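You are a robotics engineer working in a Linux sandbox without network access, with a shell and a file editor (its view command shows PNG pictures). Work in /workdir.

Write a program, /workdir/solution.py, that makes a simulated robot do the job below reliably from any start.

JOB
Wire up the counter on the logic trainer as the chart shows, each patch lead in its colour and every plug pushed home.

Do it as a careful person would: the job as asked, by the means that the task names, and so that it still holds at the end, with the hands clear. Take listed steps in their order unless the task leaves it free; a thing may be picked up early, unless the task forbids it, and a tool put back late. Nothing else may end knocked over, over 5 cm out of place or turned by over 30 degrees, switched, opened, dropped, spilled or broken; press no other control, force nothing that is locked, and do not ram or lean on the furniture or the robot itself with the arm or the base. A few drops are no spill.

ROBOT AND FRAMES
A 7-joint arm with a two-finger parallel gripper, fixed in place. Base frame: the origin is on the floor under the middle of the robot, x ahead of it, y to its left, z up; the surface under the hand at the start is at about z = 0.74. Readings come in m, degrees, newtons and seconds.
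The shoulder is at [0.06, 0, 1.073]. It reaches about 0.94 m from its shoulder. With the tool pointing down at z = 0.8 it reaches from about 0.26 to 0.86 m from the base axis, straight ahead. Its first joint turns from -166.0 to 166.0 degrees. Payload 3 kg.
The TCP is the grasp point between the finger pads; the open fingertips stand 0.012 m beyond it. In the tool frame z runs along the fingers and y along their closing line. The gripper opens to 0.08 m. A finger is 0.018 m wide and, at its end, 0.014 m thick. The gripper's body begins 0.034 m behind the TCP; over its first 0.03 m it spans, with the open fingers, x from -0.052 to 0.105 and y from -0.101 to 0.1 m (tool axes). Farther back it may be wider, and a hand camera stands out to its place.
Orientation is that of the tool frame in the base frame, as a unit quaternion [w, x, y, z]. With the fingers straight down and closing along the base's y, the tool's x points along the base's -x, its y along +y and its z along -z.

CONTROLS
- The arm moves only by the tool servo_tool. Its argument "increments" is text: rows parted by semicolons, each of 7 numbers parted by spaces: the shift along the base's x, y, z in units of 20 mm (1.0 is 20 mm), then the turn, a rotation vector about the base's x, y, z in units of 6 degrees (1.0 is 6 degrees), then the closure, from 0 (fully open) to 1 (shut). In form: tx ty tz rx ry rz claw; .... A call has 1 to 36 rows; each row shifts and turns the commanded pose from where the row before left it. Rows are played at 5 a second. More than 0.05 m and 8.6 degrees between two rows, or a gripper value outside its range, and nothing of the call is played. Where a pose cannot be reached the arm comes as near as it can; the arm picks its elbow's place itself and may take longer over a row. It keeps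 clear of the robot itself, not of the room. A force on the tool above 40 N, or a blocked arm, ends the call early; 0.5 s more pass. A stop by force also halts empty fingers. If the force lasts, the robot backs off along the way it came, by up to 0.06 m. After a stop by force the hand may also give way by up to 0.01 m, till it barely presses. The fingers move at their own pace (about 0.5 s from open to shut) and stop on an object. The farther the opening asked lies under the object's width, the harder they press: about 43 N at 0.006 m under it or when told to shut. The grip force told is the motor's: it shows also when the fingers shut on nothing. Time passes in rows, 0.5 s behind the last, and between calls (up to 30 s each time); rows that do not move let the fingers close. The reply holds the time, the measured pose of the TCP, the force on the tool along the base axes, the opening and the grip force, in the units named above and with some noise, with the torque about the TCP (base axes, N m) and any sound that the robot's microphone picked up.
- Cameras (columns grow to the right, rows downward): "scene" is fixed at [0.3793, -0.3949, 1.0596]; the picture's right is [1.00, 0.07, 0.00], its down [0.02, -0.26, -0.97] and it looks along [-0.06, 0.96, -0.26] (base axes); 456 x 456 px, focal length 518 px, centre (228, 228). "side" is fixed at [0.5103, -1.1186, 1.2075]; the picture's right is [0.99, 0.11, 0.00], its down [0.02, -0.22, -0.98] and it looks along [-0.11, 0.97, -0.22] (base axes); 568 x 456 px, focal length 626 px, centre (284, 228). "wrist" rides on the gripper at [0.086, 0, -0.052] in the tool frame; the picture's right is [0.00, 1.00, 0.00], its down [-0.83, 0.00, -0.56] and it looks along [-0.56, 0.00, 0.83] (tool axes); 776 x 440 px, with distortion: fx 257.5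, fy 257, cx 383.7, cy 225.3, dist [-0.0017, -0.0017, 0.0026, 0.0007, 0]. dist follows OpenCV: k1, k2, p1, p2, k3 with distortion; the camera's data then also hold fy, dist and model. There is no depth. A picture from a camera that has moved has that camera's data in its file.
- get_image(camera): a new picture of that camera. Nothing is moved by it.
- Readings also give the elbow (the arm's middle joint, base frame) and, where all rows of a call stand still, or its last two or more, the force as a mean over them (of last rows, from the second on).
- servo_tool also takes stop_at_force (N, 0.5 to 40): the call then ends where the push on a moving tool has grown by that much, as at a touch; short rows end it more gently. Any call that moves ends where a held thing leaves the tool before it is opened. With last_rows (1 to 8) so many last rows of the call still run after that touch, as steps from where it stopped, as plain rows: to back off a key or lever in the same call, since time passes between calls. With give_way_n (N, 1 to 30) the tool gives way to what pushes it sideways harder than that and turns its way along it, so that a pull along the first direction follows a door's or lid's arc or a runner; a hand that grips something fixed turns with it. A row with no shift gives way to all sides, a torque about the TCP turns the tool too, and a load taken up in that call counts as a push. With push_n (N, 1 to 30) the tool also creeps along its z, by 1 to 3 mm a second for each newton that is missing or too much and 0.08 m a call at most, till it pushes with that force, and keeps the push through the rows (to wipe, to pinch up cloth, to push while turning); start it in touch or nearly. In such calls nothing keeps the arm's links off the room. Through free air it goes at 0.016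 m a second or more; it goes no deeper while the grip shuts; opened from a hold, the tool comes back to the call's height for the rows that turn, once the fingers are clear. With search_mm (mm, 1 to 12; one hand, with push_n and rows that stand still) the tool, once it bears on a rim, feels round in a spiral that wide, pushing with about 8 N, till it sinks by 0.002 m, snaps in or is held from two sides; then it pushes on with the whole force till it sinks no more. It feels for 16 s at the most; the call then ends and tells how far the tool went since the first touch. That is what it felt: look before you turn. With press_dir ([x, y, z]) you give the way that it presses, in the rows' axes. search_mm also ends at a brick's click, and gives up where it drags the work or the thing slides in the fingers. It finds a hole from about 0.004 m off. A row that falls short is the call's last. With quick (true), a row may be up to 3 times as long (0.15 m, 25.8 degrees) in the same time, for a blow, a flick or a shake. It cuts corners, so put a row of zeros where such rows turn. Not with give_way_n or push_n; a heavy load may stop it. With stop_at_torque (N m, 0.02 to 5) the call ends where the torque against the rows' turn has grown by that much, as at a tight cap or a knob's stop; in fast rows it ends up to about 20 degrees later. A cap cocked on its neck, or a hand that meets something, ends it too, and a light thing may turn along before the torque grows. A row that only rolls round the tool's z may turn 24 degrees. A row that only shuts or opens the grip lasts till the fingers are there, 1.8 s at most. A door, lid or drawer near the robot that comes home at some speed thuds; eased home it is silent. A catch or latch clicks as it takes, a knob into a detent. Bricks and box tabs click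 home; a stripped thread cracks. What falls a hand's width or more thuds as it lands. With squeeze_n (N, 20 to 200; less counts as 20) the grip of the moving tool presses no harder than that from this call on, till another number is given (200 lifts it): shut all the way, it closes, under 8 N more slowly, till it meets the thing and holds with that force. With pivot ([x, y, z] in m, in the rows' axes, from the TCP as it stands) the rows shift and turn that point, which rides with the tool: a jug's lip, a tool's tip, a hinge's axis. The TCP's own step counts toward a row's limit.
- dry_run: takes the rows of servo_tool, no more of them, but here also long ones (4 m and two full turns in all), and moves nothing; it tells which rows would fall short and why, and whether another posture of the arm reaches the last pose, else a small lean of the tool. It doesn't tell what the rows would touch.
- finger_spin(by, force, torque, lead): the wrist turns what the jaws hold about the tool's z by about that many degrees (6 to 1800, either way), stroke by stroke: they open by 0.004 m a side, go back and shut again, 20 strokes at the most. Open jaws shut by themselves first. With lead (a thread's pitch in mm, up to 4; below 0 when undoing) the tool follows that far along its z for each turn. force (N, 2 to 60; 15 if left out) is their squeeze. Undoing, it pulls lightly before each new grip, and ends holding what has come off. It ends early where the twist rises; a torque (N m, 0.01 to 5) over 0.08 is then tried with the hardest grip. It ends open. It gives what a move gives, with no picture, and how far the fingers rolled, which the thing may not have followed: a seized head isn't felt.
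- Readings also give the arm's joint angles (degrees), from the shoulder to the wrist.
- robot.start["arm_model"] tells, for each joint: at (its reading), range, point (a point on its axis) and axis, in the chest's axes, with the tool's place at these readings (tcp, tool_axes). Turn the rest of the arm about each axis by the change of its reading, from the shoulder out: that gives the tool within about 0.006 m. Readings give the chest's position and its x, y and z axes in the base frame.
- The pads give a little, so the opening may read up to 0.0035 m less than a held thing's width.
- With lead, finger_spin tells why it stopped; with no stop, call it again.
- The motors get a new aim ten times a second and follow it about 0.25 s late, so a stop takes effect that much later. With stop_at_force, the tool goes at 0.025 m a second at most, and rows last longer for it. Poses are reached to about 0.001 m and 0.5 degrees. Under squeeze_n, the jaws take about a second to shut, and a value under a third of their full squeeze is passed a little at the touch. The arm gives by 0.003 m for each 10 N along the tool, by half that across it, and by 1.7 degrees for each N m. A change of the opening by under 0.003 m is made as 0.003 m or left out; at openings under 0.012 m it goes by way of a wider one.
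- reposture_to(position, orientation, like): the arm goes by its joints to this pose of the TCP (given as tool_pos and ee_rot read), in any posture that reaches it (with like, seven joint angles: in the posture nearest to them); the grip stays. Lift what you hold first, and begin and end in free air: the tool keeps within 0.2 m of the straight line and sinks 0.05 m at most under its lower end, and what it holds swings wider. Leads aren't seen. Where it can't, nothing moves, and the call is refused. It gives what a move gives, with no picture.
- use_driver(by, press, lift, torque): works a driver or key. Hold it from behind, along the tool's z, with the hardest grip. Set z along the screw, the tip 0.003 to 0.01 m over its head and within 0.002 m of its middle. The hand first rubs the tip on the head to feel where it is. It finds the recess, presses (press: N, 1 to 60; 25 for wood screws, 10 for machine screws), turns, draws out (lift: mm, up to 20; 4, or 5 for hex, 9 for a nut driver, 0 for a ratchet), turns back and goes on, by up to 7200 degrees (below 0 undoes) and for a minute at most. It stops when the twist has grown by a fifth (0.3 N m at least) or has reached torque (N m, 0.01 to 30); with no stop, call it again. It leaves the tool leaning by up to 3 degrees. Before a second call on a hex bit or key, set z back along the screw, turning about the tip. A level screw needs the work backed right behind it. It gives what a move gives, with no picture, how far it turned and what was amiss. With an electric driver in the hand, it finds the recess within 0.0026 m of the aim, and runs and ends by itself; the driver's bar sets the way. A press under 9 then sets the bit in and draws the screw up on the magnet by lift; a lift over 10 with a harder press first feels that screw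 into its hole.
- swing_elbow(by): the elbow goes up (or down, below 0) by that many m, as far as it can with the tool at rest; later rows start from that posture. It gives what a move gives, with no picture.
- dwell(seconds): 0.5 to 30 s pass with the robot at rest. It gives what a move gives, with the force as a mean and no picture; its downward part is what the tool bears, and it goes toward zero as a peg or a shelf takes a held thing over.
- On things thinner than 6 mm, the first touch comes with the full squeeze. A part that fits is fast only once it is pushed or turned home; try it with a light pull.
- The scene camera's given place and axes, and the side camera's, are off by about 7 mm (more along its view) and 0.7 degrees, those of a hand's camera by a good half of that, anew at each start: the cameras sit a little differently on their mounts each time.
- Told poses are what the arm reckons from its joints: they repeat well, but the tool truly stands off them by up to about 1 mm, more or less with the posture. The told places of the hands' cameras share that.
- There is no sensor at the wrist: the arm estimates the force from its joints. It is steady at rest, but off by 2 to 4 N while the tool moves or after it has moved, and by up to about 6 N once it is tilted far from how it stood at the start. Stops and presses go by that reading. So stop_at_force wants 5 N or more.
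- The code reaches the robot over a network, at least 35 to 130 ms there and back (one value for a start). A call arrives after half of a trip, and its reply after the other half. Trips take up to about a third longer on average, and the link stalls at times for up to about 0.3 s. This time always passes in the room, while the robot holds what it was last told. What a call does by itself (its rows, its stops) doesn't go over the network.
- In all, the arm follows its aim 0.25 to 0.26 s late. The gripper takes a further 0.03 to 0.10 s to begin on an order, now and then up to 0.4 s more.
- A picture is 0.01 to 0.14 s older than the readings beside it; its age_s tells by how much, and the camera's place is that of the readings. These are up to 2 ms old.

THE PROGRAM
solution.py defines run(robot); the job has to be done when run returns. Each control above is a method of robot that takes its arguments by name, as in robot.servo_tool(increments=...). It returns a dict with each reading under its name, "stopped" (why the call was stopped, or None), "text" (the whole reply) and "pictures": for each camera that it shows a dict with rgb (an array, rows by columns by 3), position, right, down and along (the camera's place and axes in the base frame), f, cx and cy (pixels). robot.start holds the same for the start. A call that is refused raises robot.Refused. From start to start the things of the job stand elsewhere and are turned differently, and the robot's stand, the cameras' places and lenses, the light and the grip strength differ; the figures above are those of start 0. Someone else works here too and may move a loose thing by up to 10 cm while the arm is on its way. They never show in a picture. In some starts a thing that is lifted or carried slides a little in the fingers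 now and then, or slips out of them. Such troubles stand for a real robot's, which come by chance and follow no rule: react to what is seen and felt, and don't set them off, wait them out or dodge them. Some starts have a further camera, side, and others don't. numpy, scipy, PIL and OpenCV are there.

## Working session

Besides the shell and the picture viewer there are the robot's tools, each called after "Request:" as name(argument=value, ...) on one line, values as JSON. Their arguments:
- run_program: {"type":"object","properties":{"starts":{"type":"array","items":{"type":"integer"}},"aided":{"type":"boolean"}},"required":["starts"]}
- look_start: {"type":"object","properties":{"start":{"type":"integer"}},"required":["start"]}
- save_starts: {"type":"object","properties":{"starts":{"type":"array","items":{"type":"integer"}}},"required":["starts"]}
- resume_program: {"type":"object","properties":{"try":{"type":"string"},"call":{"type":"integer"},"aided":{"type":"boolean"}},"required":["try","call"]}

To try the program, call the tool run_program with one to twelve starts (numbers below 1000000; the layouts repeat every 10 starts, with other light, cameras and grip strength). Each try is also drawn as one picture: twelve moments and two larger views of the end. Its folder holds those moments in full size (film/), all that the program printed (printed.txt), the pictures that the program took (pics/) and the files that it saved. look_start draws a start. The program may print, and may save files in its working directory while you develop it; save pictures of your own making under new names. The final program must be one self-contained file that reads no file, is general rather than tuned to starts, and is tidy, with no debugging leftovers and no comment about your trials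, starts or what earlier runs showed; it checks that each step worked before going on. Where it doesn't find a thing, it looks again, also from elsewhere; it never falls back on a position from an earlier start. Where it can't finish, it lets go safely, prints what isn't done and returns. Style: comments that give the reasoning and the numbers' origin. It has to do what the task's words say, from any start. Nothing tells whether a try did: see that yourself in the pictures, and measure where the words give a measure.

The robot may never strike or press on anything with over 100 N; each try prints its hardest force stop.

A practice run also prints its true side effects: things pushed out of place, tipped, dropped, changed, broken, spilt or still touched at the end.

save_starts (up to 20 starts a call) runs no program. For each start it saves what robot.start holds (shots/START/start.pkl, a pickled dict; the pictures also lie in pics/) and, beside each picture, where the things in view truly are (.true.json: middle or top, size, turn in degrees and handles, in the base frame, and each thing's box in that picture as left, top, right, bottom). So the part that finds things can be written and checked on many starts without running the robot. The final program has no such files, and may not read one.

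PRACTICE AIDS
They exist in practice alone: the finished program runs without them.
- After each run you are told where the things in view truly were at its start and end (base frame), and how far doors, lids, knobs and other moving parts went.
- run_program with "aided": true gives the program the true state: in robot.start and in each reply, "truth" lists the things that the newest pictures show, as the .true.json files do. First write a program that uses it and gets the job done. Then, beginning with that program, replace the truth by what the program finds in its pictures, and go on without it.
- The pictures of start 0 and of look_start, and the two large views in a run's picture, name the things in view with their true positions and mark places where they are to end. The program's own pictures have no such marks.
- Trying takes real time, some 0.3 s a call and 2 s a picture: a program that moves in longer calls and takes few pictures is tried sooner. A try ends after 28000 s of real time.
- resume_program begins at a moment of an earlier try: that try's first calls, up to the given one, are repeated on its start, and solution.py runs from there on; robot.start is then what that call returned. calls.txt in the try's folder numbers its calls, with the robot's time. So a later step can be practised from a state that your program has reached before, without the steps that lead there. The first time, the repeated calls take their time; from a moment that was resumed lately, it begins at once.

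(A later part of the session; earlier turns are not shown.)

```bash
cd /workdir; sed -n 1,400p src/f_job.py
```

```text
# A yard is a stretch of free mat on which a lead is laid out: the places of its far and its near plug.
FRONT_YARD = np.array([(-145, -135, 0), (-30, -135, 0)], float)
LEFT_YARD = np.array([(-325, -95, 0), (-220, 20, 0)], float)
SPARE_YARD = np.array([(110, -128, 0), (-120, -135, 0)], float)
# The chart: colour, first socket, second socket. The two leads that lie in front of the case go first,
# since the hand could not reach them past a full row of display sockets.
LEADS = [('green', '4', 'Q4'), ('blue', '8', 'Q8'), ('red', 'Q1', '1'), ('yellow', 'Q2', '2'),
         ('white', 'CLK', 'SLOW'), ('black', 'CLEAR', 'OUT')]
# Where the camera points at each socket, so that the fingers pass between the neighbours, the hand
# stays clear of the chart and the button, and the cord leaves towards its yard, not the table's edge.
SIDES = {'8': 30, '4': 30, '2': -45, '1': -45, 'Q8': -120, 'Q4': -120, 'Q2': 0, 'Q1': -30,
         'CLK': 0, 'SLOW': -115, 'CLEAR': -30, 'OUT': -110}
# Places on the case's top edge where a plug can be swung upright, and the azimuth into the case.
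# The camera comes down over the panel there, so they lie between the rows of sockets.
LANES = [(np.array([x, y, 0.0]), side) for x, y, side in
         ((100, -85, 90), (-86, -85, 90), (-140, 13, 0), (-140, -62, 0), (140, -12, 180))]
GRIP = np.array([-0.5, 0.0, 7.0])       # where the barrel is pinched, in the tool's frame
LOW = 70.0                              # the tool's height while it draws a lead over the table
HIGH = 115.0                            # and over the panel, where the loops of cord stand 80 mm high
HANGING = 385.0                         # where a whole lead hangs clear above those loops
SEATED = 28.0                           # the tool's height at a plug that is home
STILL = [(np.zeros(3), np.zeros(3))]


def at_height(place, height):
    return np.r_[place[:2], height]


class Scene:
    """Pictures of one moment, and what they show of a lead."""

    def __init__(self, bench, pictures):
        self.bench, self.views = bench, [bench.view(picture) for picture in pictures]
        self.likes = {colour: [likeness(view.rgb, bench.white, colour) for view in self.views] for colour, *_ in LEADS}

    def join(self, other):
        self.views += other.views
        self.likes = {colour: likes + other.likes[colour] for colour, likes in self.likes.items()}

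    def plugs(self, colour, middle, reach):
        """The loose plugs of a colour. A true one fits by 0.6 to 1, a false one by less and 0.2 under it,
        and it lies within a cord's length of its lead's other end."""
        anchors = [SOCKETS[socket] for socket, lead in self.bench.filled.items() if lead == colour]
        plugs = [plug for plug in find_plugs(self.views, self.likes[colour], middle, reach)
                 if self.bench.clearance(plug.middle[None]) > 1 and plug.fit > 0.3
                 and all(np.linalg.norm(plug.middle - anchor) < CORD - TAIL for anchor in anchors)]
        log('   plugs', colour, [(round(float(p.fit), 2), np.round(p.middle).astype(int).tolist(), round(azimuth(p.axis)), round(np.degrees(np.arcsin(-p.axis[2])))) for p in plugs[:3]])  #D
        return [plug for plug in plugs[:2 - len(anchors)] if plug.fit > max(0.5, plugs[0].fit - 0.2)]

    def cord(self, colour, start, direction, length):
        return trace_cord(self.views, self.likes[colour], start, direction, length)

    def clutter(self, colour, middle):
        """Points, 2 mm apart, of the other leads round a place."""
        likes = np.max([likes for other, likes in self.likes.items() if other != colour], 0)
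        points = np.vstack([grid(at_height(middle, ground(middle) + height), 25, 2.0) for height in (2, 6, 10)])
        return points[agreement(self.views, likes, points) > 0.4]


def on_the_right(plug, plugs):
    """Whether a plug lies beside its lead's other one, and on the right as seen along their pins."""
    return any(np.linalg.norm(other.middle - plug.middle) < 60 and other.axis @ plug.axis > 0.5
               and np.cross(plug.axis, other.middle - plug.middle)[2] > 0 for other in plugs)


def caught(points, place, axes, opening, margin=0.0):
    """How many of these points the fingers would land on or close on."""
    x, y, z = ((points - place) @ axes).T
    return np.sum((np.abs(x) < 9 + margin) & (np.abs(y) < opening / 2 + 14 + margin) & (z < 13 + margin))


class Job:
    def __init__(self, robot):
        self.arm = Arm(robot)
        robot.arm = self.arm  #D
        self.bench = Bench(self.arm)
        self.hints = {}     # colour: where its loose plug was last seen or laid
        self.wall_force = 8.0
        self.random = np.random.default_rng(0)
        log('## frame', self.arm.frame.origin, self.arm.frame.yaw, 'mount', self.bench.mount * 10, 'edges', [np.round([self.bench.inside(e, np.array(p)) for p in ([-150, 0, 0], [150, 0, 0], [0, -150, 0])]).tolist() for e in self.bench.edges])  #D

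    def tag(self, *tag):  #D
        self.arm.robot.tag = tag  #D

    def yard(self, places):
        """A yard kept off the table's edge and the wall by three times the scatter of a hanging plug."""
        return self.bench.keep_off(places, front=72, wall=95)

    def rise(self, height):
        if self.arm.place[2] < height - 2:
            self.arm.move(at_height(self.arm.place, height), speed=120)

    def withdraw(self):
        """Lifts the open hand clear. Where a loop of cord hooks onto a finger, the hand backs out
        sideways before it could lift the case (12 N), and False is given."""
        arm = self.arm
        for tries, way in enumerate((1, -1, -1, 1)):
            if arm.place[2] > 145 or arm.move(at_height(arm.place, 150), speed=25, stop_at_force=9):
                return tries == 0
            log('## hooked', arm.place, arm.force); scene_(arm, '', 'hooked')  #D
            arm.shift(-np.clip(arm.place[2] - 40, 0, 20) * UP, 40)
            arm.shift(40 * way * level(side_and_tilt(arm.axes)[0]), 25, stop_at_force=7)
        return False

    def look_from(self, places):
        """Looks down from these places, with the hand's broad side clear of the room's wall."""
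        places = [self.arm.in_reach(place) for place in self.bench.keep_off(np.array(places, float), wall=135)]
        self.rise(150)
        self.arm.reposture(places[0], hand(-90))
        pictures = [self.bench.look()]
        for place in places[1:]:
            self.arm.move(place, hand(-90), 200)
            pictures.append(self.bench.look())
        return Scene(self.bench, pictures)

    def survey(self):
        """Notes where each lead lies. Two rows of three views cover the table twice."""
        scene = self.look_from([(x, -140, 220) for x in (-220, 0, 200)] + [(x, 10, 220) for x in (200, 0, -220)])
        for colour, *sockets in LEADS:
            wired = all(socket in self.bench.filled for socket in sockets)
            plugs = [] if wired else scene.plugs(colour, np.array([-30, -50, 0]), 400)
            self.hints[colour] = plugs[0].middle if plugs else None
        return scene

    def look_near(self, spot):
        over = self.bench.keep_off(np.array([min(spot[0], 270), min(spot[1], 30), 165]), wall=190)
        return self.look_from([over + [-55, -15, 0], over + [55, 15, 0], over + [0, -50, -15]])

    def find(self, colour):
        """The loose plugs of a colour and the scene that shows them."""
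        for again in (False, True):
            if again or self.hints.get(colour) is None:
                self.survey()
            if self.hints[colour] is not None:
                scene = self.look_near(self.hints[colour])
                plugs = scene.plugs(colour, self.hints[colour], 150)
                if plugs:
                    return plugs, scene
        raise Trouble('no loose plug is found')

    def plan_grasp(self, plug, plugs, clutter):
        """The best way to pinch a plug across its barrel, camera on the pin's side, or None:
        (cost, the tool's place, its axes, the opening, where along the plug it is pinched)."""
        side, dip = azimuth(plug.axis), np.degrees(np.arcsin(-plug.axis[2]))
        barrels = np.reshape([other.at(np.arange(BACK + 4, FRONT, 3)) for other in plugs if other is not plug], (-1, 3))
        plans = []
        # A pinch at -10 leaves the barrel's front half free for the wall, and 8 mm of it between the pads.
        # A grip that is askew by 20 degrees turns the plug as it closes, and needs a wider opening.
        for along, lean, (skew, opening) in itertools.product((-12, -10, -8, -6), (0, 10, -10, 20, -20),
                                                              ((0, 24), (0, 18), (0, 15), (20, 25), (-20, 25))):
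            axes = hand(side + skew, lean)
            place = plug.at(along) - axes @ GRIP
            tips = place + hand_points(opening)[0] @ axes.T
            lift = max(0, ground(place) + 1.5 - tips[:, 2].min())       # the fingertips just clear the table
            place = place + lift * UP
            crowd = caught(clutter, place, axes, opening)       # a cord gives up to 40, a barrel more
            cost = (abs(along + 10) / 2 + abs(dip + lean - 20) / 25 + abs(lean) / 10 + abs(skew) / 8
                    + abs(24 - opening) / 4 + lift / 2 + crowd / 8)
            if lift < 4.5 and crowd < 50 and not caught(barrels, place, axes, opening, BARREL):
                gap = self.bench.room(place, axes, opening)
                if gap > 2.5:
                    plans.append((cost + 12 / gap, place, axes, opening, along))
        return min(plans, key=lambda plan: plan[0], default=None)

    def close_on(self, place, axes):
        """Comes down gently on a place and shuts the fingers, lightly enough for a barrel to turn in them."""
        arm = self.arm
        arm.follow([(place + 40 * UP, axes), (place + 13 * UP, axes)], 100)
        arm.move(place, axes, 25, stop_at_force=8)
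        if arm.place[2] > place[2] + 3.5:
            raise Trouble('something lies under the fingers')
        arm.grip(0, squeeze_n=20)

    def pick(self, colour, right):
        """Picks up a loose plug of that colour, of two side by side the right or the left one as asked.
        Gives where along it the fingers pinch, and its swing."""
        arm = self.arm
        self.tag(colour, 'find')  #D
        plugs, scene = self.find(colour)
        self.hints[colour] = plugs[0].middle
        plans = []
        for plug in plugs:
            plan = self.plan_grasp(plug, plugs, scene.clutter(colour, plug.middle))
            if plan:
                plans.append((plan[0] - 5 * plug.fit + 10 * (on_the_right(plug, plugs) != right), plug, plan))
        if not plans:
            raise Trouble('the plug lies too near to something')
        _, plug, (_, place, axes, arm.opening, _) = min(plans, key=lambda plan: plan[0])
        # Two near views fix the plug to a millimetre, and show that it is still there.
        self.tag(colour, 'near')  #D
        level_hand = hand(side_and_tilt(axes)[0])
        aside = level_hand[:, 1] * (45 if level_hand[:, 1] @ (place - [0, -120, 0]) < 0 else -45)
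        arm.reposture(at_height(place + aside, ground(place) + 145), level_hand)
        pictures = [self.bench.look()]
        arm.move(self.bench.keep_off(at_height(place - 15 * level_hand[:, 0], place[2] + 75), chart=40), level_hand)
        scene = Scene(self.bench, pictures + [self.bench.look()])
        plugs = scene.plugs(colour, plug.middle, 45)
        same = [new for new in plugs if np.linalg.norm(new.middle - plug.middle) < 12 and new.axis @ plug.axis > 0.8]
        rest = [other for other in plugs if other not in same]
        plan = same and self.plan_grasp(same[0], rest, scene.clutter(colour, plug.middle))
        if not plan:
            raise Trouble('the plug is not as it seemed')
        _, place, axes, arm.opening, along = plan
        log('## grasp', place, plan[0], np.round(side_and_tilt(axes)[0]), np.round(np.linalg.norm(side_and_tilt(axes)[1])), arm.opening, along, 'crowd', caught(scene.clutter(colour, plug.middle), place, axes, arm.opening)); inhand(arm, colour, 'table')  #D
        self.close_on(place, axes)
        if not self.has_barrel():
            arm.grip(plan[3])
            raise Trouble('the fingers missed the barrel')
        arm.follow([(place + 25 * UP, axes), (at_height(place, max(LOW, place[2] + 70)), hand(arm.easy_side()))], 100)
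        return along, swing_of(Plug(GRIP, same[0].axis @ axes))

    def has_barrel(self):
        return 8.5 < self.arm.width < 13        # the barrel reads 10 to 12, the cord 2 to 3

    def check_hold(self):
        if not self.has_barrel():
            raise Trouble('the barrel has slipped from the fingers')

    def pinch_cord(self, colour, length):
        """Takes a lead by its cord, as near to a loose plug as may be and within length of it."""
        arm = self.arm
        self.tag(colour, 'fetch')  #D
        scene, spot = self.survey(), self.hints[colour]
        if spot is None:
            raise Trouble('the lead is not found')
        scene.join(self.look_near(spot))
        plugs = scene.plugs(colour, spot, 150)
        cords = [scene.cord(colour, plug.at(TAIL), -plug.axis, length + 2 * STEP) for plug in plugs]
        plans = []
        for cord in cords:
            log('   cord', len(cord), np.round(cord[::6]).astype(int).tolist())  #D
            own = np.vstack([plug.at(np.arange(BACK, TIP, 3)) for plug in plugs]
                            + [other for other in cords if other is not cord])
            for i in range(3, len(cord) - 2):
                way = unit(cord[i - 2] - cord[i + 2])
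                place = at_height(cord[i], max(cord[i, 2] + 4, ground(cord[i]) + 12.5))
                clutter = scene.clutter(colour, place)
                for side, opening in itertools.product((0, 180), (18, 12)):
                    axes = hand(azimuth(way) + side)
                    gap = self.bench.room(place, axes, opening)
                    if gap > 2.5 and abs(way[2]) < 0.75:
                        crowd = caught(clutter, place, axes, opening, 1) + 15 * caught(own, place, axes, opening, 3)
                        # The random part keeps a second try off the very spot where the first one failed.
                        plans.append((i * STEP / 30 + side / 180 + (18 - opening) / 4 + crowd / 4 + 15 / gap
                                      + self.random.uniform(0, 1), place, axes, opening))
        if not plans:
            raise Trouble('no free stretch of its cord is seen')
        _, place, axes, arm.opening = min(plans, key=lambda plan: plan[0])
        log('## pinch', place, side_and_tilt(axes)[0], arm.opening, min(plans, key=lambda plan: plan[0])[0])  #D
        arm.reposture(at_height(place, 150), axes)
        self.close_on(place, axes)
        if arm.width < 1.2:
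            raise Trouble('the cord is not between the fingers')

    def sides(self, socket, lean=0.0):
        """The camera's azimuths that leave the hand room at a socket, the best one first."""
        place, sides = SOCKETS[socket] + SEATED * UP, [SIDES[socket] + change for change in (0, 45, -45, -90)]
        return [side for side in sides if self.bench.room(place, hand(side, lean), 18) > 2.5] or sides[:1]

    def pull(self):
        """Pulls the held plug out of its socket, which it leaves after 11 mm. A tight one lifts the
        case instead; if it has not yielded to that weight in three seconds, False is given."""
        arm, heard, start = self.arm, len(self.arm.heard), self.arm.place
        arm.play([(2 * UP, np.zeros(3))] * 9 + STILL * 15, give_way_n=3)
        log('## pulled', arm.place - start, arm.force, arm.heard[heard:])  #D
        free = 'pop' in arm.heard[heard:] or (arm.place[2] > start[2] + 14 and self.has_barrel())
        if not free and self.has_barrel():
            arm.move(start, speed=10)
        return free

    def press(self, force):
        """Pushes straight down for 1.4 s, giving way to what guides the plug sideways."""
        self.arm.play(STILL * 7, push_n=force, give_way_n=2 if force < 20 else 3, press_dir=[0, 0, -1])

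    def press_again(self):
        """Pushes a held plug home that a tug may have raised in its socket, and lets go of it."""
        self.press(29)
        self.press(29)
        self.ease_off()
        self.arm.grip(18)
        return self.withdraw()

    def regrip(self, socket, deed):
        """Grips a plug in its socket by the barrel and does a deed with it; tells whether that worked.
        A finger may land on the cord, so side after side is tried."""
        arm, place = self.arm, SOCKETS[socket] + SEATED * UP
        self.tag(self.bench.filled[socket], 'unplug')  #D
        for side in self.sides(socket):
            arm.opening, axes = 18, hand(side)
            arm.reposture(at_height(place, 150), axes)
            arm.move(at_height(place, 85), axes, 60, rest=1)
            self.bench.look(tolerance=0)
            arm.move(place, axes, 25, stop_at_force=8)
            log('## unplug', deed.__name__, socket, side, arm.place)  #D
            if arm.place[2] < SEATED + 4:
                arm.grip(0, squeeze_n=200)
                if self.has_barrel() and deed():
                    return True
                arm.grip(18)
            self.withdraw()
        return False

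    def draw_out(self, colour, yard):
        """Draws the held lead slowly out from among the others and lays it in its yard. Where it
        catches, it is eased and drawn from another side; 7 N would not yet move a plug or the case."""
        arm, start = self.arm, self.arm.place
        self.rise(start[2] + 30)
        for aside in ((0, 0, 0), (-80, 0, 0), (80, -40, 0), (0, -90, 0)):
            if arm.move(arm.in_reach(at_height(start + aside, HANGING)), speed=25, stop_at_force=7):
                self.let_go(colour, None, yard)
                return
            log('## caught', arm.place, arm.force); scene_(arm, colour, 'caught')  #D
            arm.shift(-np.clip(arm.place[2] - HIGH, 0, 50) * UP)
        self.put_down(colour, arm.place, arm.axes)

    def lay(self, colour, yard, upright):
        """Lets the whole lead hang over the yard and lays its far end there, pin trailing."""
        arm, way = self.arm, unit(yard[1] - yard[0])
        # From a level plug the far end hangs 275 mm down and 40 mm behind; it is first lifted over everything.
        # From an upright one it hangs 45 mm less far and off to one side, which a turn of the hand makes up for.
        lift, axes = HIGH if upright else HANGING, hand(azimuth(way) + 35 * upright)
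        places = [arm.in_reach(yard[0] + ahead * way + (height - 45 * upright) * UP)
                  for ahead, height in ((16, 275), (28, 247), (120, 228), (170, 150))]
        # The lead swings once a second; easing each move over that time leaves it hanging still.
        arm.move(arm.in_reach(at_height(arm.place, max(arm.place[2], lift))), speed=130, ease=5)
        arm.move(arm.in_reach(at_height(places[0], HANGING)), axes, 130, ease=5)
        if arm.width < 1.2:
            raise Trouble('the lead has slipped out')
        scene_(arm, colour, 'hang')  #D
        arm.follow([(place, axes) for place in places], 80, ease=3)
        scene_(arm, colour, 'laid')  #D
        self.hints[colour] = yard.mean(0)

    def lies_in(self, view, colour, yard):
        """Whether a picture shows a lead in the far half of its yard: 100 square mm are 30 mm of cord."""
        points = grid(at_height(yard.mean(0) - [15, 25, 0], TABLE + 3), 35, 2.0)
        return 4 * view.sample(likeness(view.rgb, self.bench.white, colour), points).sum() > 100

    def put_down(self, colour, spot, axes):
        """Lowers what is held over a spot till it bears or the hand is near something, and lets go."""
        arm = self.arm
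        heights = np.arange(LOW, ground(spot) + 13, -4.0)
        free = list(itertools.takewhile(lambda z: self.bench.room(at_height(spot, z), axes, 26) > 4, heights))
        arm.follow([(at_height(spot, z), axes) for z in (max(arm.place[2], LOW), min(free[:10], default=LOW))], 80)
        arm.move(at_height(spot, min(free, default=LOW)), axes, 20, stop_at_force=6)
        arm.grip(26)
        self.hints[colour] = spot
        self.withdraw()

    def carry(self, goal, axes, anchor):
        """Takes the held plug across the panel. A first plug goes low, which draws its other end least
        towards the case. A second one goes in an arc over the first that keeps the cord nearly taut,
        so that it hangs clear of the fingers and does not wind round the other plugs."""
        start = self.arm.place
        if anchor:
            places = np.vstack([np.linspace(start, SOCKETS[anchor], 4), np.linspace(SOCKETS[anchor], goal, 4)[1:]])
            spans = np.linalg.norm(places[:, :2] - SOCKETS[anchor][:2], axis=1)
            places[:, 2] = np.maximum(HIGH, TOP + np.sqrt(np.maximum(180 ** 2 - spans ** 2, 0)))
        else:
            way = np.linspace(start, goal, 10)[:, :2]
            crowded = any(np.linalg.norm(way - SOCKETS[socket][:2], axis=1).min() < 50 for socket in self.bench.filled)
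            places = [at_height(place, HIGH - 20) for place in ((start, goal) if crowded else (start,))]
        self.arm.follow([(places[0], self.arm.axes)] + [(place, axes) for place in [*places, goal]], 100, rest=1)

    def choose_lane(self, near):
        """The free lane that is nearest to a place."""
        def cost(lane):
            edge, side = lane
            blocked = min(self.bench.room(edge - out * level(side) + height * UP, hand(side, lean), 11)
                          for out, height, lean in ((38, 9, -21), (18, 24, -18))) < 3
            return np.linalg.norm(edge - 40 * level(side) - near) + 1000 * blocked
        return min(LANES, key=cost)

    def swing_upright(self, colour, lane, along, swing):
        """Presses the pin against the case's wall so that the plug turns between the pads until it
        points nearly along the fingers."""
        arm, (edge, side) = self.arm, lane
        inward, length = level(side), TIP - along
        goal = edge - 48 * inward + LOW * UP
        if (ground(np.linspace(arm.place, goal, 12), 15) == 0).any():
            self.rise(HIGH)
            arm.move(at_height(goal, HIGH), hand(side), 120)
        arm.move(goal, hand(side), 120)
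        self.check_hold()
        self.tag(colour, 'before')  #D
        view = self.bench.view(self.bench.look(tolerance=0))
        plug = fit_held(view, shades(view.rgb, self.bench.white), likeness(view.rgb, self.bench.white, colour),
                        arm.place, arm.axes, GRIP, along, [0.56, 0, 0.83], swing + np.arange(-20, 21, 2))
        log('   seen', plug.fit, 'prior', swing, 'beta', swing_of(plug), 'c', plug.middle, 'lane', edge); inhand(arm, colour, 'before')  #D
        # The arc begins beyond the largest likely swing, since a lower pin just meets the wall later.
        # The pin has to point down by some 20 degrees, or the wall would push it back instead; the
        # hand leans for that, by 23 degrees at most, where the camera comes near the panel.
        swing, pinch = max(swing, swing_of(plug)) + 2, plug.at(along) * [1, 0, 1]
        lean = -np.clip(swing - 70, 0, 23)
        poses = []
        for share in np.linspace(0, 1, 18):
            slant, late = np.radians((swing + lean) * (1 - share)), max(0, 2 * share - 1)
            axes = hand(side, lean * (1 - late))
```

```bash
cd /workdir; sed -n 400,710p src/f_job.py
```

```text
            axes = hand(side, lean * (1 - late))
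            tip = edge + inward * (1 - 3 * late ** 2) - 12 * UP
            poses.append((tip - length * (inward * np.sin(slant) - UP * np.cos(slant)) - axes @ pinch, axes))
        first, axes = poses[0]
        arm.follow([(at_height(first - 12 * inward, LOW - 10), axes), (first - 6 * inward, axes)], 90)
        if not arm.follow(poses, 30):
            arm.shift(30 * UP - 15 * inward)
            self.check_hold()
            raise Trouble('the hand met something at the wall')
        arm.grip(0, squeeze_n=200)
        self.check_hold()

    def shoot(self):
        """A view of the held plug, which also brings the frame up to date, with the tool's pose."""
        return self.bench.view(self.bench.look(tolerance=0)), self.arm.place, self.arm.axes

    def press_flat(self, lane, force):
        """Presses the barrel flat against the wall, which leaves it straight within a degree or two.
        Gives a shot of it, and its middle in the tool's frame to about 2 mm."""
        arm, (edge, side) = self.arm, lane
        inward, axes = level(side), hand(side)
        # At a height of 16 the fingertips clear the panel, and the pin the table, by 4 mm. The barrel
        # turns at 5 N until it lies flat, and then not before 14 N.
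        arm.follow([(edge - out * inward + z * UP, axes) for out, z in ((13, arm.place[2]), (15, 16), (11, 16))], 60)
        felt = not arm.shift(18 * inward, 2.6, stop_at_force=force)
        touch = arm.pose[0]
        arm.follow([(arm.place - 8 * inward, axes), (arm.place - 20 * inward + 60 * UP, axes)], 90, rest=1)
        self.check_hold()
        colour = self.arm.robot.tag[0]; self.tag(colour, 'upright')  #D
        shot = self.shoot()       # the push may have slid the case
        offset = np.clip((edge - arm.frame.from_base(touch)) @ inward - BARREL, -7, 4)
        middle = fit_nose([shot], np.array([offset, 0, 17 - offset]), UP)
        log('   flat', felt, middle, 'side', side); inhand(arm, colour, 'upright')  #D
        if not felt:
            self.wall_force = 6.5       # a weak grip lets the barrel turn past flat at less than 8 N
            raise Trouble('the plug gave way at the wall')
        return shot, middle

    def straighten(self, lane):
        """Presses the plug flat and checks the result; gives what press_flat does, and the swing that is left.
        Things on the table can pass for the pin, so a swing is the middle one of three views."""
        arm = self.arm
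        colour = self.arm.robot.tag[0]  #D
        for force in (self.wall_force, self.wall_force + 2):
            shot, middle = self.press_flat(lane, force)
            swings = [pin_swing(shot, self.bench.white, middle)]
            # Only a plug that is held short gives the wall's edge the lever to turn it too far.
            least = -25 if middle[2] < 21 else 0
            log('   swing', swings[0])  #D
            for shift in ((0, 25, -15), (-20, -45, 0)) if abs(max(swings[0], least)) > 4 else ():
                arm.move(arm.place + arm.axes @ shift, speed=80, rest=1)
                swings.append(pin_swing(self.shoot(), self.bench.white, middle))
            swing = max(np.median(swings), least)
            if len(swings) > 1: log('## swing', swing, np.array(swings)); inhand(self.arm, colour, 'upright')  #D
            if swing < 5:
                break
        # A weak grip lets the plug turn too far, a strong one too little. The hand makes up for that by
        # leaning, but not so far forward that the camera would meet the plugs.
        return shot, middle, swing if abs(swing) > 4 and swing < 12 else 0.0

    def feel(self, place, axes):
        """Lowers the tool from 5 mm above a place till the pin bears; gives the height that it stops at."""
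        arm = self.arm
        height = max(place[2] + 5, arm.place[2] + 3)
        arm.follow([(at_height(arm.place, height), axes), (at_height(place, height), axes)], 30, rest=1)
        arm.shift((place[2] - 10 - height) * UP, 8, stop_at_force=7)
        return arm.place[2]

    def insert(self, colour, socket, anchor, shot, middle, swing, again):
        """Pushes the upright plug home; if that fails, it is lifted out again and False is given."""
        arm, side = self.arm, self.sides(socket, -swing)[0]
        # From here on the plug's middle is in the plug's own axes, which stand upright as the hand leans.
        upright, axes, twist = hand(side), hand(side, -swing), turn([0, swing, 0])
        middle = (middle + FRONT * UP) @ twist - FRONT * UP
        aim = SOCKETS[socket] - upright @ (middle + TIP * UP)      # the tool's place with the tip at the socket's mouth
        self.carry(aim + 14 * UP, axes, anchor)
        self.check_hold()
        self.tag(colour, 'hover')  #D
        shots = [shot, self.shoot()]
        if not self.bench.sure and locate_ring(shots[1][0], SOCKETS[socket], 2.0) is None:
            # The cord may have dragged the case along; from higher up, enough of the print is seen to tell.
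            log('## relook')  #D
            for height in (HIGH, aim[2] + 14):
                arm.move(at_height(aim, height), axes, 60, rest=1)
                shots[1] = self.shoot()
        inhand(arm, colour, 'hover')  #D
        if self.bench.lost:
            raise Trouble('the trainer is not where it was')
        # A picture gives only the ray on which the plug lies. Touching the panel beside the socket, where
        # the fingers miss the neighbours, tells how far the plug stands out, and so its place on that ray.
        spots = sorted((aim + 7 * level(side + angle) for angle in (0, 180, 90, -90)),
                       key=lambda spot: -min(self.bench.room(spot, axes, 11), 6))
        floor = self.feel(spots[0] + 2 * UP, axes)
        if floor > aim[2] + 3.5:        # a cord under the pin would feel like that
            floor = min(floor, self.feel(spots[1] + 2 * UP, axes))
        if swing and floor < aim[2] - 4:        # the pin's tip has been taken for the barrel's front
            raise Trouble('it is not held as it seemed')
        guess = np.array([middle[0] - (floor - aim[2]), 0, floor - TIP])
        arm.move(at_height(arm.place, floor + 8), axes, 40, rest=1)
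        self.check_hold()
        self.tag(colour, 'touch')  #D
        shots.append(self.shoot())
        middle = fit_nose([(view, place, tool @ twist) for view, place, tool in shots], guess, np.array([1.0, 0, 0]))
        mouth = locate_ring(shots[1][0], SOCKETS[socket], 2.0)
        aim = (SOCKETS[socket] if mouth is None else mouth) - upright @ (middle + TIP * UP)
        log('   touch', middle, 'side', side, 'ring', None if mouth is None else mouth - SOCKETS[socket])  #D
        heard = len(arm.heard)
        # The mouth takes a pin that is 2 mm off, and it sinks by a millimetre or more where it does.
        for off in ((0, 0), (2.5, 0), (-2.5, 0), (5, 0), (-5, 0), (0, 2.5), (0, -2.5)):
            depth = floor - self.feel(aim + upright[:, :2] @ off, axes)
            log('   felt', off, 'depth', depth, 'hand', (arm.place - aim) @ upright)  #D
            pushes = self.push(floor, heard) if depth > 1.2 else 0
            if pushes:
                break
            floor -= 0.2        # each touch pushes the plug back that far in the fingers
        self.tag(colour, 'in'); self.bench.look(); inhand(arm, colour, 'in ' + arm.heard[heard:])  #D
        pressed = arm.place[2]
        self.ease_off()
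        self.ease_off()
        log('   sprang', arm.place[2] - pressed, arm.force)  #D
        # A plug that is home stays there within 0.8 mm; one that springs back has cord under its barrel.
        # If it had to be rocked, less than that is reason enough to try once more.
        snapped = 'snap' in arm.heard[heard:]
        doubtful = not snapped or arm.place[2] > pressed + (0.5 if pushes > 3 and not again else 1.2)
        if doubtful and self.pull():
            self.rise(HIGH)
            return False
        self.bench.filled[socket] = colour
        arm.grip(18)
        # A tug may have raised the plug. Gripping it anew also shows whether it stands in the socket at all.
        tugged = not self.withdraw() or doubtful
        if doubtful: log('## TROUBLE stuck')  #D
        if tugged and 'pop' not in arm.heard[heard:] and not self.regrip(socket, self.press_again) and not snapped:
            self.hints[self.bench.filled.pop(socket)] = SOCKETS[socket]
            raise Trouble('it has fallen over')
        if doubtful:
            print(f'The {colour} plug in {socket} may not be home, and it sticks too fast to be pulled out.')
        scene_(arm, colour, 'up')  #D
        return True

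    def ease_off(self):
        """Takes the strain out of the arm, which gives by 0.4 mm for each newton."""
        self.arm.shift(UP * np.clip(0.4 * self.arm.force[2], 0, 14), 40)

    def push(self, floor, heard):
        """Pushes ever harder until the plug snaps home, rocking it in case it is wedged. Gives the
        number of pushes, or 0 if the first, light one shows that the pin is not in the socket."""
        arm, start = self.arm, self.arm.place
        for pushes, (force, rock) in enumerate(((12, 0), (24, 0), (29, 0), (29, 3.5), (29, -7)), 1):
            if rock:
                self.ease_off()
                arm.shift(rock * arm.axes[:, 0], 10)
            self.press(force)
            depth = floor - arm.place[2]
            log('   pushed', force, rock, arm.heard[heard:], 'depth', depth, 'F', arm.force @ arm.axes)  #D
            # A socket guides the hand aside by 1.6 mm at most; a pin that skids on the panel takes it further.
            skid = pushes == 1 and 'snap' not in arm.heard[heard:] and np.hypot(*(arm.place - start)[:2]) > 2.8
            if depth < 4 or skid:
                self.ease_off()
                return 0
            if 'snap' not in arm.heard[heard:] and force > 25 and depth > 9:
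                arm.shift(-4 * UP, 8)       # 9 N more than can be asked for
            if arm.place[2] < 21:       # lower, the fingers would reach the button
                break
            if 'snap' in arm.heard[heard:]:
                self.press(max(force, 24))      # the snap comes 1.5 mm before the barrel meets the panel
                log('   pushed on', 'depth', floor - arm.place[2], 'F', arm.force @ arm.axes)  #D
                break
        return pushes

    def let_go(self, colour, anchor, yard, upright=True):
        """Puts down whatever is held in its yard, and lifts the hand. An upright plug is leant so
        that it falls with its pin away from its cord."""
        arm = self.arm
        if arm.opening == 0 and arm.width > 1.2:
            if anchor:
                # 205 mm from its socket the cord lies straight but slack, unless it is hitched round something.
                heading = azimuth(yard.mean(0) - SOCKETS[anchor])
                places = SOCKETS[anchor] + np.outer([150, 205], level(heading))
                near, far = self.bench.keep_off(places, front=50, wall=95)
                self.carry(at_height(near, HIGH), hand(heading), anchor)
                slack = arm.move(at_height(far, HIGH), speed=25, stop_at_force=5)
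                spot = far if slack else at_height(arm.place - 25 * level(heading), 0)
            else:
                heading, spot = azimuth(yard[1] - yard[0]), yard[1]
                with contextlib.suppress(Trouble):
                    self.lay(colour, yard, upright)
            self.put_down(colour, spot, hand(heading, 30))
            scene_(arm, colour, 'put')  #D
        else:
            arm.grip(max(arm.opening, 18))
            self.withdraw()

    def take(self, colour, anchor, yard, right=False):
        """Picks up a plug. Where that fails twice, the whole lead is laid out afresh and None is given."""
        for _ in range(2):
            try:
                return self.pick(colour, right)
            except Trouble as trouble:
                print(f'{colour} lead: {trouble}')
                log('## TROUBLE', colour, trouble)  #D
                self.let_go(colour, anchor, yard)
        try:
            if not anchor:
                self.pinch_cord(colour, 150)
                self.draw_out(colour, yard)
            elif self.regrip(anchor, self.pull):
                del self.bench.filled[anchor]
                self.draw_out(colour, yard)
            else:       # pinched near its plug, the cord has the same reach as with the plug in the hand
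                self.pinch_cord(colour, 40)
                self.let_go(colour, anchor, yard)
        except Trouble as trouble:
            print(f'{colour} lead: {trouble}')
            log('## TROUBLE', colour, trouble)  #D
            self.let_go(colour, anchor, yard)
        return None

    def set_aside(self, colour):
        """Moves a loose lead to the front of the case, out of the left yard. A cord keeps the bend in
        which it lay; taken by its right plug, it bulges towards the case and not the table's edge."""
        log('## =====', colour, 'aside', 0)  #D
        yard = self.yard(SPARE_YARD)
        if self.take(colour, None, yard, right=True):
            self.let_go(colour, None, yard, upright=False)

    def plug_in(self, colour, socket, anchor):
        """One try at putting a loose plug into a socket; the lead's other end is in anchor, or loose.
        Begun with its left plug, a lead arches behind the sockets instead of falling across them."""
        yard = self.yard(FRONT_YARD if (anchor or socket).isdigit() else LEFT_YARD)
        grasp = self.take(colour, anchor, yard)
        if not grasp:
            return
        try:
            if not anchor:
                self.lay(colour, yard, upright=False)
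            edge, side = lane = self.choose_lane(SOCKETS[anchor] if anchor else yard[0] + 200 * unit(yard[1] - yard[0]))
            self.swing_upright(colour, lane, *grasp)
            swing = 0.0
            # After a failed push the plug is straightened anew: it may have turned in the fingers.
            # If the hand leant for a swing the first time, that swing may have been misread.
            for again in (False, True):
                if again:
                    log('## TROUBLE', colour, socket, 'again')  #D
                    self.carry(edge - 30 * level(side) + LOW * UP, hand(side), anchor)
                shot, middle, seen = self.straighten(lane)
                swing = 0.0 if swing else seen
                # At the front wall the cord points at the table's edge, and its far end may slide over.
                if side == 90 and not anchor and not self.lies_in(shot[0], colour, yard):
                    log('## relay')  #D
                    self.lay(colour, yard, upright=True)
                if self.insert(colour, socket, anchor, shot, middle, swing, again):
                    return
            raise Trouble('it does not go home')
        except Trouble as trouble:
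            print(f'{colour} plug for {socket}: {trouble}')
            log('## TROUBLE', colour, socket, trouble)  #D
            self.let_go(colour, anchor, yard)

    def wire(self, colour, sockets, attempts):
        """Plugs in those ends of a lead that are still loose."""
        for _ in range(attempts):
            empty = [socket for socket in sockets if socket not in self.bench.filled]
            if empty and self.bench.lost:
                self.survey()
            if not empty or self.bench.lost:
                return
            log('## =====', colour, empty[0], _)  #D
            heard = len(self.arm.heard)
            self.plug_in(colour, empty[0], next((socket for socket in sockets if socket not in empty), None))
            if 'pop' in self.arm.heard[heard:]:
                self.check_sockets()

    def check_sockets(self):
        """Strikes off each socket whose ring shows again: its plug has been pulled out."""
        self.tag('', 'check')  #D
        scene = self.look_from([(-110, -70, 150), (0, -30, 150), (110, -70, 150)])
        for socket in list(self.bench.filled):
            if any(locate_ring(view, SOCKETS[socket], 2.0) is not None for view in scene.views):
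                log('## EMPTY', socket)  #D
                self.hints[self.bench.filled.pop(socket)] = None

    def undone(self):
        return [lead for lead in LEADS if not all(socket in self.bench.filled for socket in lead[1:])]


def run(robot):
    robot = Spy(robot)  #D
    try:
        job = Job(robot)
    except Trouble as trouble:
        print(f'Not done: no lead is wired, as {trouble}.')
        return
    # A lead takes two attempts if all goes well. One that is left over gets new ones after the others.
    for first_pass in (True, False, False):
        for colour, *sockets in job.undone():
            if first_pass and colour == 'red' and not job.bench.lost:
                job.set_aside('black')
            job.wire(colour, sockets, 8 if first_pass else 4)
        job.check_sockets()
        if not job.undone():
            break
    for colour, first, second in job.undone():
        print(f'Not done: the {colour} lead from {first} to {second}.')
    log('## END', len(job.bench.filled))  #D
```

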